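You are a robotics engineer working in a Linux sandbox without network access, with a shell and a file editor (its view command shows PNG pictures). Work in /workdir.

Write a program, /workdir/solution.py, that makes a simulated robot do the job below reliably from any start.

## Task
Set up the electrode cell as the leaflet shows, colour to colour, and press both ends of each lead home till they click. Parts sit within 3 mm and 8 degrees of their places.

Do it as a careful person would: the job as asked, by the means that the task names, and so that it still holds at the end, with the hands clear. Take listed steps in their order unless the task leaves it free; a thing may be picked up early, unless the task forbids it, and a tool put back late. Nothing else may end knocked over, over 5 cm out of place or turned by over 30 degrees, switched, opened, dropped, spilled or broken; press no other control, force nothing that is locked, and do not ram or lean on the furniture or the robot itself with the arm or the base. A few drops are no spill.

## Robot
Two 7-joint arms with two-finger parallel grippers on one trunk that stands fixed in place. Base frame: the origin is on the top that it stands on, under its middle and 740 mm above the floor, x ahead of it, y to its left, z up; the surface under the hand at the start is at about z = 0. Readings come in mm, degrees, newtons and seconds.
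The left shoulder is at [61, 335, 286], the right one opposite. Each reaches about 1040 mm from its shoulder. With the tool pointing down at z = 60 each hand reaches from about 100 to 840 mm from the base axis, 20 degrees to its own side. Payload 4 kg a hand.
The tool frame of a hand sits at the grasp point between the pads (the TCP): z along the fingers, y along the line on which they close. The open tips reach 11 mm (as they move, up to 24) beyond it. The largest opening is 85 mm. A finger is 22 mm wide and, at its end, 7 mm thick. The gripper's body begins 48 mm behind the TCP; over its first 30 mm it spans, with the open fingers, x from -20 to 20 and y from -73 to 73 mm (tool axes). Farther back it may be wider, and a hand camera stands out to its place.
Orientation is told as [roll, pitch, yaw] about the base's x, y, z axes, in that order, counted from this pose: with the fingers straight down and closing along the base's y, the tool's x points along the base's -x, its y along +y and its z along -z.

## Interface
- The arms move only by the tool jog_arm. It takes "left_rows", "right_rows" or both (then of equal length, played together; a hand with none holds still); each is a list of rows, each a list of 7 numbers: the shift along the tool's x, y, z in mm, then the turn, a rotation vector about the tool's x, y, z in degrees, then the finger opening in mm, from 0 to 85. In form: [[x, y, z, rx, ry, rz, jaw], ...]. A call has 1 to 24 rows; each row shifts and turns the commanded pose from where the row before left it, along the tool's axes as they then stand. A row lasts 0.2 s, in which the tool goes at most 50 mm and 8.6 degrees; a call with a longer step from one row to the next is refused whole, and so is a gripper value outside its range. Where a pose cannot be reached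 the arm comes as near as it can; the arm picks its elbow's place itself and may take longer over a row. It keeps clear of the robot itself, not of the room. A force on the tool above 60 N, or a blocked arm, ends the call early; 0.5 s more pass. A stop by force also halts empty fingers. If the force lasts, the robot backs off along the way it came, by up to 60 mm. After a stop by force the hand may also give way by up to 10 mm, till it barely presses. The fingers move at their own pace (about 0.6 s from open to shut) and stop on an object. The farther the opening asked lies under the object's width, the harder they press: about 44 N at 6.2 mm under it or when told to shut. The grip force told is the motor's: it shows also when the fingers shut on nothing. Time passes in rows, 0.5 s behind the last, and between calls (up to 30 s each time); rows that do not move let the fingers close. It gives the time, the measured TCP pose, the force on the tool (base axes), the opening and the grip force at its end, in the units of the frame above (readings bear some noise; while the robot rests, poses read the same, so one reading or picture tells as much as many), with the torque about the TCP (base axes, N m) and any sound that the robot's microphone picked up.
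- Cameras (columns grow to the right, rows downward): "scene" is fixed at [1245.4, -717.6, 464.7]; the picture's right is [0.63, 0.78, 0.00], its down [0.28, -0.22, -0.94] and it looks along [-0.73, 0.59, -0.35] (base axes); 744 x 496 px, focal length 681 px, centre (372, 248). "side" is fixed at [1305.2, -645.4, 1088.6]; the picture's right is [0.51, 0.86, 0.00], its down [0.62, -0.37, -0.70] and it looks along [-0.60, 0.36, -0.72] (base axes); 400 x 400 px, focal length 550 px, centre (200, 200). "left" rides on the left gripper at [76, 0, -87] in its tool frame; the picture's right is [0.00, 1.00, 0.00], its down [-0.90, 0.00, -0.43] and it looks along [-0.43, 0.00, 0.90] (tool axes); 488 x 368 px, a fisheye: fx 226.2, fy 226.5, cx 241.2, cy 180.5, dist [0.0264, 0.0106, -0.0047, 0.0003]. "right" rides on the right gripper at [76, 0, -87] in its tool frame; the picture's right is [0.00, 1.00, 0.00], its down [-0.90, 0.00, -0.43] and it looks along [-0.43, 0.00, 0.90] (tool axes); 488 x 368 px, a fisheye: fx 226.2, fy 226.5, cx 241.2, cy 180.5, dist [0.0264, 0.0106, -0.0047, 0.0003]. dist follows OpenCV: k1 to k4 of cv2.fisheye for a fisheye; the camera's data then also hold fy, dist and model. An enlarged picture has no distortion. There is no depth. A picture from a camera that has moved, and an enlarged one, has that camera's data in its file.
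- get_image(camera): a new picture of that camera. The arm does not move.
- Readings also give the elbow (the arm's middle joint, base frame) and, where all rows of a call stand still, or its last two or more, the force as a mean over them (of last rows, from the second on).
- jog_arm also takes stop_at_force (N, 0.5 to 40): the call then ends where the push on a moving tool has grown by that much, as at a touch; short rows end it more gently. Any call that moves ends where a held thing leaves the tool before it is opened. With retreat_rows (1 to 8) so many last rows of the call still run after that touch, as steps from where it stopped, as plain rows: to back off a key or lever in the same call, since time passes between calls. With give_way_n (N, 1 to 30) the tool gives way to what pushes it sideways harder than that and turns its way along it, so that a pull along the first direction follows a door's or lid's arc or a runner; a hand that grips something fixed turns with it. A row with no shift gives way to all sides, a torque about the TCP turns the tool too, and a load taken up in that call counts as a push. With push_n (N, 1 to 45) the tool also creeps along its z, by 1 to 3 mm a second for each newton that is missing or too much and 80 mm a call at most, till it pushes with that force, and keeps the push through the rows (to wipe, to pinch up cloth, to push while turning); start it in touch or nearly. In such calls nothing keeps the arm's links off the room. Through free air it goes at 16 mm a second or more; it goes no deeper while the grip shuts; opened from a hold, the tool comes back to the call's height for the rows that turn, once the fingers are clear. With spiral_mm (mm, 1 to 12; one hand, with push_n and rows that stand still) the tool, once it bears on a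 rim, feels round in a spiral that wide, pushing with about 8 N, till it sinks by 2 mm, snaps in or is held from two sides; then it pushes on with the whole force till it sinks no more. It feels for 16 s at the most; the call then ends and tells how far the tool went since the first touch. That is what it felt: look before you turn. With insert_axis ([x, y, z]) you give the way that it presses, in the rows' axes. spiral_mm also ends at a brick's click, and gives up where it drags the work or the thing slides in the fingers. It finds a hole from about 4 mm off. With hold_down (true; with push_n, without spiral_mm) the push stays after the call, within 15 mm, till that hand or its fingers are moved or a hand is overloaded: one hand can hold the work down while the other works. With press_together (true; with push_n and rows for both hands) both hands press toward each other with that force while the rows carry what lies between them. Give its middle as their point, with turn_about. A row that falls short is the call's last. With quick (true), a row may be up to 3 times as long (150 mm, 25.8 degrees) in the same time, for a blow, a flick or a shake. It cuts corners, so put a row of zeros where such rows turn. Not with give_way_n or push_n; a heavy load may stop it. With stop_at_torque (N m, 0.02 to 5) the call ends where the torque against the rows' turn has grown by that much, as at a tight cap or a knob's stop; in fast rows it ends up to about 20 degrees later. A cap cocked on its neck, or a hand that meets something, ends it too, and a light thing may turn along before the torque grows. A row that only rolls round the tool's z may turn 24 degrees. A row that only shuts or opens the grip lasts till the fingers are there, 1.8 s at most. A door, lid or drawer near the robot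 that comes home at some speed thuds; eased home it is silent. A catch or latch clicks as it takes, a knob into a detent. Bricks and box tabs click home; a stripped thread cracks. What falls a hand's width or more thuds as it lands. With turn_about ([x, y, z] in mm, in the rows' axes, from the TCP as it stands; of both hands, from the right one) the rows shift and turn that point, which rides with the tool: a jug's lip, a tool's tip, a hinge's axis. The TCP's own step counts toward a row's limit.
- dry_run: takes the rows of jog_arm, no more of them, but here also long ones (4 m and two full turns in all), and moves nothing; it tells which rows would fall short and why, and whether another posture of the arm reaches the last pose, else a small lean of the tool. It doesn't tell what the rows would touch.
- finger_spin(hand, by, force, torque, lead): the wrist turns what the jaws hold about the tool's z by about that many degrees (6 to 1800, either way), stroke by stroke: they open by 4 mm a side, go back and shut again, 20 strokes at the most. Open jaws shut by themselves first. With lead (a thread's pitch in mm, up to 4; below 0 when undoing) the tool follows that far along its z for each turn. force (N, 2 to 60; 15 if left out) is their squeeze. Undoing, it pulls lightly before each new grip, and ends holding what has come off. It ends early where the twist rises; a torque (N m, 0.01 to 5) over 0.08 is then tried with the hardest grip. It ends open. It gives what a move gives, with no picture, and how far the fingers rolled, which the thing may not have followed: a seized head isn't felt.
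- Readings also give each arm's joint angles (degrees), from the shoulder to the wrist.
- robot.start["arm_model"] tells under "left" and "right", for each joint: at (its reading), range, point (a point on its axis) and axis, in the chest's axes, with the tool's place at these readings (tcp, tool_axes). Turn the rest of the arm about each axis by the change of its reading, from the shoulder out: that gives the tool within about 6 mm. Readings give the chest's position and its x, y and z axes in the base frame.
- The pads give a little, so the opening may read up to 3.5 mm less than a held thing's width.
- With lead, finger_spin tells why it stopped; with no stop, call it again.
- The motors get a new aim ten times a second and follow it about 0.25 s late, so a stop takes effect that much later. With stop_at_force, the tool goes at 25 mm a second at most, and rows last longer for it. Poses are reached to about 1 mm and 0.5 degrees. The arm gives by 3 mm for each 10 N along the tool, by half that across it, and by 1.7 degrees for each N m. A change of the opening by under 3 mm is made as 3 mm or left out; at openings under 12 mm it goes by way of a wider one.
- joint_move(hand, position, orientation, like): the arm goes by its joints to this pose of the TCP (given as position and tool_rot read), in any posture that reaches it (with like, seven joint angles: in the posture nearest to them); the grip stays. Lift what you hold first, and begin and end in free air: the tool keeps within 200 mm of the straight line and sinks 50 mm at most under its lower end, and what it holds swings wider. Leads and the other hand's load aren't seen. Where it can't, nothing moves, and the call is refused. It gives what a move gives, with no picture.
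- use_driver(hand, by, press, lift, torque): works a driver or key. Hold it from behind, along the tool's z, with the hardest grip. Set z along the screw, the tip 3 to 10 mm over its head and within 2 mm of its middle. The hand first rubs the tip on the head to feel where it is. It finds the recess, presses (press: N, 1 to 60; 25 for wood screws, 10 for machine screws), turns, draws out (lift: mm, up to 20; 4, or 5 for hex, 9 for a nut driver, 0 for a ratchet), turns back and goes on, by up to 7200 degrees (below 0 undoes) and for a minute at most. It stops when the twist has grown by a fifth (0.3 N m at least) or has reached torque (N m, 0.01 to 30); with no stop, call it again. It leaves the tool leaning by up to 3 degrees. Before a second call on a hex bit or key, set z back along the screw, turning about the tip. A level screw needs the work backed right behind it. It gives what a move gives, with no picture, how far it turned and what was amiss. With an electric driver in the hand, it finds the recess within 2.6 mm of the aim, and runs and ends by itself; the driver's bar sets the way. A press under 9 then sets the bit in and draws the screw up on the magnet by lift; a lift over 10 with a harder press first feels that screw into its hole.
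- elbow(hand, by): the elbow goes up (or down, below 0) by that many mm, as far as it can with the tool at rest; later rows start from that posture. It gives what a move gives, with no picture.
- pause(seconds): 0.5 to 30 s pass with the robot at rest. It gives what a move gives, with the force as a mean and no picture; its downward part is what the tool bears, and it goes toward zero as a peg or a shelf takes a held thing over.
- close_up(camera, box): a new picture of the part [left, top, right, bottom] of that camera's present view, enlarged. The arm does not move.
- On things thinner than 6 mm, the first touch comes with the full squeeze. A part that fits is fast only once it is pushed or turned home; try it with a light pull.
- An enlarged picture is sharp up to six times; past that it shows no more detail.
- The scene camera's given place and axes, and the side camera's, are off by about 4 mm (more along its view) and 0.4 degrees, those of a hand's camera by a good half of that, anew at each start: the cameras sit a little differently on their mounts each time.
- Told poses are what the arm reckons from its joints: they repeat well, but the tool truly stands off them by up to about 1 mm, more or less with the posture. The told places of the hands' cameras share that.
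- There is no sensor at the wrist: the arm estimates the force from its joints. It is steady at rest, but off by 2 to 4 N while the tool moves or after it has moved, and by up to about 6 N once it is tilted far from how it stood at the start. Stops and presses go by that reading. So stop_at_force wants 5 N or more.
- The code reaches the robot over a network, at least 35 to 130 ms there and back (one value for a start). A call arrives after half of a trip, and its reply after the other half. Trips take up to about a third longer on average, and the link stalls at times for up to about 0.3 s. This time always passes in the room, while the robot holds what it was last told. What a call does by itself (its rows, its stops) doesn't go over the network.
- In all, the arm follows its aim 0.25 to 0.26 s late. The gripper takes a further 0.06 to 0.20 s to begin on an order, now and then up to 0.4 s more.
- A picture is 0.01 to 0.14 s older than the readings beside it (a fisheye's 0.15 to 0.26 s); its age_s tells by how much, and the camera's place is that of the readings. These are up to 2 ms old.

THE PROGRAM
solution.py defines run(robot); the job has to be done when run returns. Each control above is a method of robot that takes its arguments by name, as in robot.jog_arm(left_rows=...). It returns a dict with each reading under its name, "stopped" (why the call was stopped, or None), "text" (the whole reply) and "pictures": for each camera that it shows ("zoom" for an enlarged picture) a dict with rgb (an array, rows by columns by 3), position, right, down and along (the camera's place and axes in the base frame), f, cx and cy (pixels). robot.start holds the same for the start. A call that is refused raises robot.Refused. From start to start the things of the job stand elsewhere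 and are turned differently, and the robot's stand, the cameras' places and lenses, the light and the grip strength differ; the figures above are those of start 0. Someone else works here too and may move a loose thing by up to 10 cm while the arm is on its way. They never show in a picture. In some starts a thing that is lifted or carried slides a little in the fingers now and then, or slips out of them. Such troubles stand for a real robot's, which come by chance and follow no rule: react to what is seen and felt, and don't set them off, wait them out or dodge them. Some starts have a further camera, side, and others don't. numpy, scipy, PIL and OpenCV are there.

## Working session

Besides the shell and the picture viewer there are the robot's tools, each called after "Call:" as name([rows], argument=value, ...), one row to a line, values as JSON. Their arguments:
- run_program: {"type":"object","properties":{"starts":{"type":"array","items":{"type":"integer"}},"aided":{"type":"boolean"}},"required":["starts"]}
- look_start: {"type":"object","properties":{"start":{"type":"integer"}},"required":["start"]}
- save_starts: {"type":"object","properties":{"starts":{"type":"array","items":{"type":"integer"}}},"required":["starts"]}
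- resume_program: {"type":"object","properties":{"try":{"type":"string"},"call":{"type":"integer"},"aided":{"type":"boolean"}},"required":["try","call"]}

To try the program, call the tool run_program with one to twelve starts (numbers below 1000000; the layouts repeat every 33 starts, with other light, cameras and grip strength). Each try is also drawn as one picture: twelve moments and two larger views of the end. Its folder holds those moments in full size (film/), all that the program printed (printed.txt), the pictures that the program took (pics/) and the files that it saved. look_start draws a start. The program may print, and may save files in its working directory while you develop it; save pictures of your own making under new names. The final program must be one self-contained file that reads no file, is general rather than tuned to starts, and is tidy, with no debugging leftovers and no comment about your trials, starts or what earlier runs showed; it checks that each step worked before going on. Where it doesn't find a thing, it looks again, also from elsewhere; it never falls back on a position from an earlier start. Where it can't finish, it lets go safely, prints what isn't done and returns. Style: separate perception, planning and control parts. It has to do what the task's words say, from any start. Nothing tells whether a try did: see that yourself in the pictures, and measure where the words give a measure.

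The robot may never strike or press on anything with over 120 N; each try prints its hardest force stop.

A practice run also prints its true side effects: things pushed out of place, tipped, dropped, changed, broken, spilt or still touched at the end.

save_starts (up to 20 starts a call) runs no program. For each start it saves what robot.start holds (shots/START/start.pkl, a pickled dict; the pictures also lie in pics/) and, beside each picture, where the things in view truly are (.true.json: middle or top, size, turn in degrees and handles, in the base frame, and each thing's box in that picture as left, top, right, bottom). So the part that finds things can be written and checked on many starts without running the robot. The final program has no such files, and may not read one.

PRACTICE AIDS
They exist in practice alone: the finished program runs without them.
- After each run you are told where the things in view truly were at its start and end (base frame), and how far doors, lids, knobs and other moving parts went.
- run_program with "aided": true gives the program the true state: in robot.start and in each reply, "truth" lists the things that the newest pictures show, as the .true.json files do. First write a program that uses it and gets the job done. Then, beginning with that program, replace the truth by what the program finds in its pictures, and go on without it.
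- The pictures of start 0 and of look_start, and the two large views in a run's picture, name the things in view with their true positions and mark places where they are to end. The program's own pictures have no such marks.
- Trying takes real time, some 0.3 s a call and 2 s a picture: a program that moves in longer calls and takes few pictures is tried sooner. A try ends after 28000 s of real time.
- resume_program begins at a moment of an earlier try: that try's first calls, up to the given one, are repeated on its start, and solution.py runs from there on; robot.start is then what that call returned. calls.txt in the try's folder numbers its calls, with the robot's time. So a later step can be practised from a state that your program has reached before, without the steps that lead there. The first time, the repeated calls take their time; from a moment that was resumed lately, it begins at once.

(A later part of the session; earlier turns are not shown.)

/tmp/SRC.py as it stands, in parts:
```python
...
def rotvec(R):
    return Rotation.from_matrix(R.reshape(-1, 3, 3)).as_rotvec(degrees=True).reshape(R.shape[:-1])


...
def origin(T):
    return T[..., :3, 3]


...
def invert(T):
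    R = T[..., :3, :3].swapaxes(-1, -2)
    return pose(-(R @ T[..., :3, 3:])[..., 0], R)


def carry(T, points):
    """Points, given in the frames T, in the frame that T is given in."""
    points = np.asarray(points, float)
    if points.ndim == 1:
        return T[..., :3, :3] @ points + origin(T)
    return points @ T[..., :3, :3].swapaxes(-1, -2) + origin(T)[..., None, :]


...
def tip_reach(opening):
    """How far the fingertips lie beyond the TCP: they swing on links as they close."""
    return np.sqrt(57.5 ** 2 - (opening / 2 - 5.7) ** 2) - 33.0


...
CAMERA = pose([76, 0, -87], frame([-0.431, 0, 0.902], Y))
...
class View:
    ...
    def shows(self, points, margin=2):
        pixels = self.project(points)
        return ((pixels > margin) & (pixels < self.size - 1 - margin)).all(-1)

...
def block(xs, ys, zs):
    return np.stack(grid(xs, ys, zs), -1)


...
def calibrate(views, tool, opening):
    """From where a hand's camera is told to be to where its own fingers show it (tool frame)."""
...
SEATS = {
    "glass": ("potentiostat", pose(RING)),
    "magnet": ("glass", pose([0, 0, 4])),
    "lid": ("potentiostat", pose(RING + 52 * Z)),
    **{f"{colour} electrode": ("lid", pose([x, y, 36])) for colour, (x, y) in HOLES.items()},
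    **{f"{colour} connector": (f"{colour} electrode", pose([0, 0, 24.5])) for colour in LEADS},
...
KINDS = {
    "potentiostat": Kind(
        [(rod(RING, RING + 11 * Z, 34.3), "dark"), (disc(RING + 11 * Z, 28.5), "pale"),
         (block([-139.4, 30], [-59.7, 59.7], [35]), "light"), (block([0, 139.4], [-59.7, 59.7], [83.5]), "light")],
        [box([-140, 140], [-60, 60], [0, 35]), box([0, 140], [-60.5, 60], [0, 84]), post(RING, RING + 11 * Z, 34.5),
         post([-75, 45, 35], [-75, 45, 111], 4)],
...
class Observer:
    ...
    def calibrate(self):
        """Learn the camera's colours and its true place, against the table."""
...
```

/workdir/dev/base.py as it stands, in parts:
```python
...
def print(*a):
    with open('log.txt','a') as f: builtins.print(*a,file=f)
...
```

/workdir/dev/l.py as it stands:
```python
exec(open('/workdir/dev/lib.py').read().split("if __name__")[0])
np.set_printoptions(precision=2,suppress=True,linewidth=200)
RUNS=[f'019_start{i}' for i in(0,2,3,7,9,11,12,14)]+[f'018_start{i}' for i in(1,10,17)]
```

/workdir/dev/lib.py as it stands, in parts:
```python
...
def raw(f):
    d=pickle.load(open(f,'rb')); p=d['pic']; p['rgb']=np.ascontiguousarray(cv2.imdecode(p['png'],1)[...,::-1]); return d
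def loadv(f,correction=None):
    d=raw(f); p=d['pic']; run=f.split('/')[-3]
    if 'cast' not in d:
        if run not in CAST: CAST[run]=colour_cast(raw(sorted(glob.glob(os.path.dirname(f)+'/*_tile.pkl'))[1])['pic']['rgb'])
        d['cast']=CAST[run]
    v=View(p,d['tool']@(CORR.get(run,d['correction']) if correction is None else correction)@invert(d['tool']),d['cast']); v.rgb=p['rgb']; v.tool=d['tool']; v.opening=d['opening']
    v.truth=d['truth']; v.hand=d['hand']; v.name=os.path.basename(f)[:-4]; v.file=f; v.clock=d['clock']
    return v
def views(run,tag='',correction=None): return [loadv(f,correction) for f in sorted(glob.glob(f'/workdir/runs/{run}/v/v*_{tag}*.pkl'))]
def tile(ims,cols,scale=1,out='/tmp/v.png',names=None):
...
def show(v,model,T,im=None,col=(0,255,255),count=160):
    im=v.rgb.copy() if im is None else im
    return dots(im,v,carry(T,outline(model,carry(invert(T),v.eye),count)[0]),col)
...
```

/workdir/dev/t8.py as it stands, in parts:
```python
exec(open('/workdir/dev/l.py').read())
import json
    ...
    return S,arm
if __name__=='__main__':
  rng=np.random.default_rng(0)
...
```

```bash
cd /workdir; sed -n '/#133 install yellow/,/#160 let_go/p' runs/022_start0/log.txt | cut -c1-170; sed -n '/#192 refine/,/#204 in_hand/p' runs/022_start0/log.txt | cut -c1-170
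cat > dev/ov.py <<'E'
# ov.py run cols scale tag... : pictures with the believed models drawn in
exec(open('/workdir/dev/l.py').read())
def overlay(f):
    v=loadv(f); d=raw(f); im=v.rgb.copy(); P=dict(d['poses']); nm=v.name.split('-',1)[1].replace('-',' ') if '-' in v.name else ''
    if d.get('held') is not None:
        miss=[n for n in SEATS if n not in P and n not in d['seated']]
        n=nm if nm in miss else miss[0] if miss else None
        if n: show(v,KINDS[n].model,d['tool']@d['held'],im,(255,0,255),100)
    for n,T in P.items():
        if n!='leaflet' and v.shows(carry(T,KINDS[n].model[0][0])).any(): show(v,KINDS[n].model,T,im,(0,255,255),100 if KINDS[n].size<50 else 250)
    return im,v.name
if __name__=='__main__':
    run=os.path.basename(glob.glob(f'/workdir/runs/*{sys.argv[1]}')[0])
    F=[f for t in sys.argv[4:] for f in sorted(glob.glob(f'/workdir/runs/{run}/v/v*{t}*.pkl'))]
    R=[overlay(f) for f in sorted(set(F))]
    tile([r[0] for r in R],int(sys.argv[2]),float(sys.argv[3]),names=[r[1] for r in R])
E
python dev/ov.py 022_start0 5 0.6 refine in_hand
```

```text
>#133 install yellow electrode ...
> #133 plan_install yellow electrode = Plan(1.2 tilt -15 G[ 0.   4.2 21.2] to [ 441.8 -107.   122.9]z[-0.0, 0.0, 1.0]y-30.2) 
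  #134 t182.4 jog_a r1 [457.3, -151.7, 155.0] [0, -30, 90] F [1.9, 0.9, -0.8] o 22.0  
  #135 t187.9 jog_a r24 [249.4, -39.9, 147.3] [0, -15, -121] F [-0.3, -1.6, -2.7] o 22.0  
>      share 0.70
>  #137 refine yellow electrode = True [238.  -54.8  68.4]z[-0.0, -0.0, 1.0]y-31.4 d[ 0.6  1.6 -0.1] true#137 [236, -55, 52] y-32 t0 
  #138 t191.2 jog_a r7 [245.2, -46.7, 113.3] [0, -15, -121] F [-0.1, -1.6, -0.6] o 22.0 {'stop_at_force': 6.0} 
  #139 t192.1 jog_a r1 [244.7, -47.6, 109.0] [0, -15, -121] F [1.3, -1.5, -1.5] o 22.0  
  #140 t192.9 jog_a r1 [243.7, -47.1, 108.9] [0, -15, -121] F [0.7, -1.4, -1.8] o 22.0  
  #141 t193.8 jog_a r1 [242.8, -46.5, 108.9] [0, -15, -121] F [1.1, -0.9, -1.7] o 22.0  
  #142 t196.2 jog_a r9 [242.1, -52.0, 89.6] [0, -15, -121] F [1.0, -1.8, -2.5] o 22.0 {'stop_at_force': 6.0} 
  #143 t197.3 jog_a r1 [241.8, -52.3, 89.8] [0, -15, -121] F [1.4, -1.8, -1.7] o 12.1  
  #144 t198.5 jog_a r3 [242.0, -52.3, 102.4] [0, -15, -121] F [0.5, -2.8, -2.7] o 12.1  
  #145 t199.8 jog_a r3 [242.0, -52.2, 150.0] [0, -15, -121] F [2.9, -3.2, -3.4] o 12.1  
> #145 take yellow electrode  
  #146 t202.8 jog_a r8 [444.8, -103.9, 204.8] [0, -15, -120] F [1.4, -2.3, -2.8] o 12.1  
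>      share 0.52
>  #148 in_hand yellow electrode = [ 2.1  0.7 21.8]z[-0.26, 0.0, -0.97]y90.0 0.52 
>      share 0.53
>  #150 refine lid = True [ 457.4 -119.7   86.8]z[-0.0, 0.0, 1.0]y0.1 d[ 2.3  0.8 -0. ] true#150 [456, -107, 98] y0 t0 
  #151 t207.1 jog_a r1 [447.6, -103.4, 191.4] [0, -15, -120] F [-0.1, -1.3, -2.1] o 12.1  
  #152 t207.9 jog_a r1 [446.0, -103.6, 191.1] [0, -15, -120] F [1.2, -1.1, -2.3] o 12.1  
  #153 t208.8 jog_a r1 [445.5, -103.0, 191.3] [0, -15, -120] F [1.0, -2.2, -2.6] o 12.1  
  #154 t209.8 jog_a r1 [444.7, -102.2, 192.5] [0, -15, -120] F [0.5, -1.4, -1.9] o 12.1  
  #155 t215.2 jog_a r24 [444.5, -102.7, 144.5] [0, -15, -120] F [0.5, -1.0, -3.1] o 12.1 {'stop_at_force': 6.0} 
  #156 t216.5 jog_a r2 [444.8, -102.4, 144.4] [0, -15, -120] F [0.4, -1.1, -2.0] o 12.1 {'stop_at_force': 6.0} ["stopped in row 2 (right hand): the force on the tool chan
> #156 insert yellow electrode  
  #157 t217.3 jog_a r1 [444.8, -102.4, 144.4] [0, -15, -120] F [0.5, -1.2, -2.0] o 12.1  
  #158 t219.0 jog_a r1 [444.8, -102.5, 144.4] [0, -15, -120] F [0.0, -1.9, -1.7] o 17.7  
  #159 t220.2 jog_a r3 [447.2, -97.5, 164.0] [0, -14, -120] F [2.4, -0.8, -2.9] o 17.7  
  #160 t221.1 jog_a r1 [451.3, -91.8, 193.1] [0, -14, -120] F [2.0, -2.4, -2.4] o 17.7  
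> #160 let_go yellow electrode  [ 443.6 -105.7  122.7]z[-0.0, -0.0, 1.0]y-30.1  true#160 [442, -106, 107] y-30 t0 
>  #192 refine red electrode = True [205.5 -35.2  68.4]z[-0.0, -0.0, 1.0]y-31.3 d[ 2.2  0.4 -0. ] true#192 [204, -35, 51] y-32 t0 
  #193 t266.2 jog_a r8 [204.5, -36.7, 115.2] [0, 0, -106] F [1.9, -1.6, -1.5] o 21.7 {'stop_at_force': 6.0} 
  #194 t267.1 jog_a r1 [204.7, -36.4, 110.5] [0, 0, -106] F [2.0, -0.3, -2.5] o 21.7  
  #195 t268.0 jog_a r1 [205.7, -36.1, 110.7] [0, 0, -106] F [1.5, -1.0, -2.1] o 21.7  
  #196 t268.8 jog_a r1 [204.7, -35.5, 109.2] [0, 0, -106] F [1.5, -1.5, -1.3] o 21.7  
  #197 t269.7 jog_a r1 [206.3, -35.5, 110.5] [0, 0, -106] F [1.9, -0.7, -3.1] o 21.7  
  #198 t271.9 jog_a r8 [204.6, -36.5, 90.0] [0, 0, -106] F [0.2, -2.4, -2.0] o 21.7 {'stop_at_force': 6.0} 
  #199 t273.5 jog_a r1 [204.8, -36.6, 90.0] [0, 0, -106] F [-0.5, -1.5, -1.4] o 11.5  
  #200 t274.8 jog_a r3 [205.0, -36.6, 101.6] [0, 0, -106] F [0.3, 0.3, -1.8] o 11.5  
  #201 t276.1 jog_a r3 [205.0, -36.9, 150.3] [0, 0, -106] F [-0.1, -1.4, -2.4] o 11.5  
> #201 take red electrode  
  #202 t279.0 jog_a r11 [471.1, -136.8, 204.0] [0, 0, -104] F [1.7, -1.4, -1.2] o 11.5  
>      share 0.67
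>  #204 in_hand red electrode = [ 1.8 -0.  21.7]z[0.01, -0.0, -1.0]y105.2 0.67 
```

View /tmp/v.png

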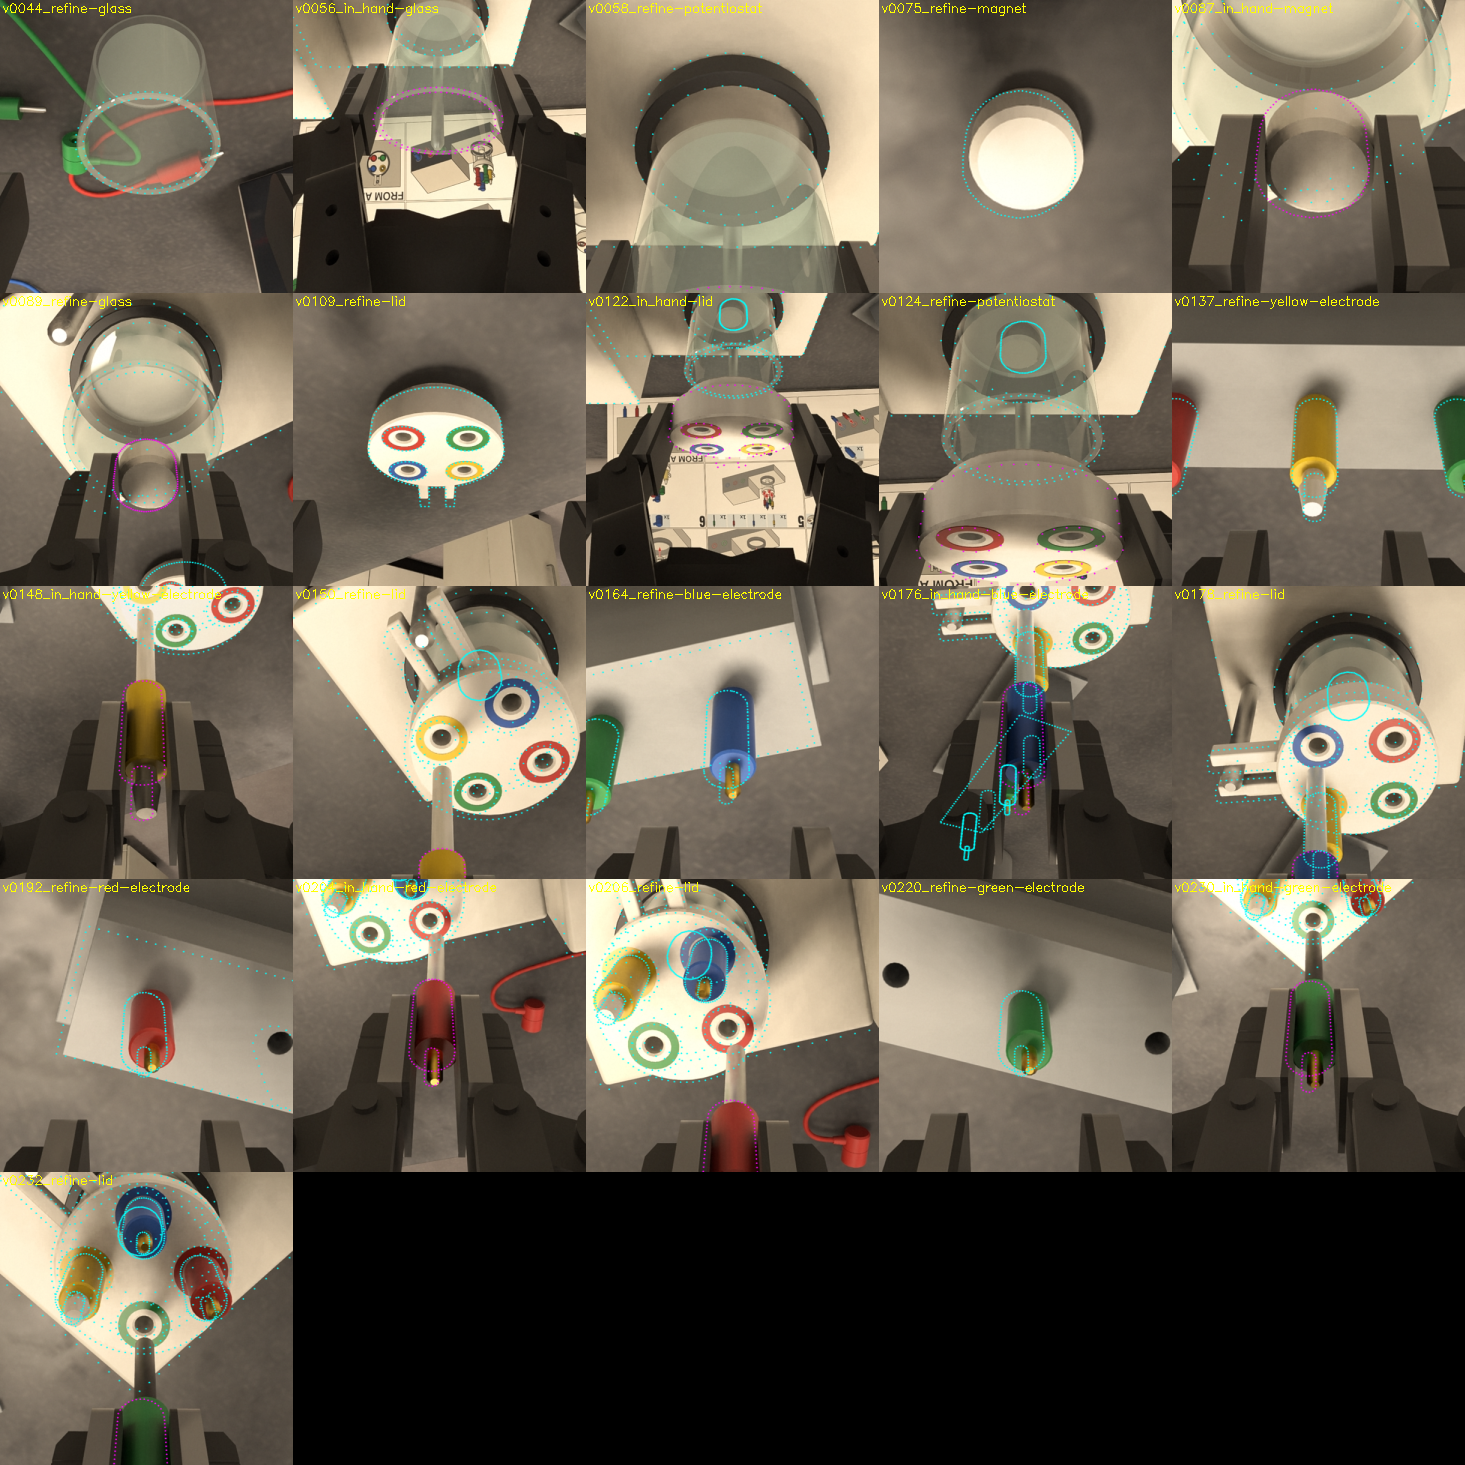

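```bash
cd /workdir; cat > /tmp/t.py <<'E'
exec(open('/workdir/dev/l.py').read())
ims=[]
for r,tag in [('022_start0','calibrate')]+[(r,'finger') for r in RUNS[:8]]:
    F=views(r,tag,np.eye(4))[-2:]; op=F[0].opening
    c,s=calibrate(F,F[0].tool,op); print(r,op,round(s,2),origin(invert(CAMERA)@c@CAMERA),rotvec((invert(CAMERA)@c@CAMERA)[:3,:3]),'at tcp',carry(c,[0,0,10])-[0,0,10])
    if r in('022_start0','019_start0','019_start2','019_start7'):
        F=views(r,tag,c)[-2:]+views(r,'pads',c)
        for v in F:
            face,tip=v.opening/2,tip_reach(v.opening)
            m=[(block([11], [s * (face + 1.6), s * (face + 6.6)], [tip - 38.1, tip - 3.9]),'light') for s in (-1, 1)]
            v.rgb=np.uint8(255*(v.rgb/255)**.7); ims.append(show(v,m,v.tool))
        if len(F)==2: ims.append(ims[-1]*0)
tile(ims[:9],3,.9)
E
python /tmp/t.py
```

```text
022_start0 85.2 0.74 [ 0.45 -1.62  0.87] [-0.01 -0.04 -0.02] at tcp [1.07 0.38 1.48]
019_start0 85.2 0.74 [-0.02 -1.7   1.13] [-0.01 -0.04 -0.02] at tcp [ 1.03 -0.1   1.74]
019_start2 85.3 0.7 [-1.87 -0.21 -1.5 ] [ 0.02 -0.03 -0.04] at tcp [ 0.87 -1.92 -1.24]
019_start3 85.3 0.75 [-1.09  0.2   1.97] [-0.   -0.03  0.01] at tcp [-1.04 -1.15  1.69]
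019_start7 85.1 0.72 [1.3  2.04 2.41] [-0.02 -0.04 -0.05] at tcp [-2.92  1.24  1.27]
019_start9 85.2 0.78 [-0.2   0.55  1.45] [-0.01 -0.01  0.05] at tcp [-1.14 -0.23  1.05]
019_start11 85.3 0.76 [ 1.91 -1.05 -1.84] [ 0.03 -0.   -0.02] at tcp [ 1.79  1.91 -1.17]
019_start12 85.1 0.77 [ 1.02  0.6  -2.05] [-0.01  0.01  0.04] at tcp [ 0.33  1.01 -2.12]
019_start14 85.2 0.88 [-0.69  0.88  4.56] [ 0.   -0.02 -0.05] at tcp [-2.75 -0.71  3.74]
```

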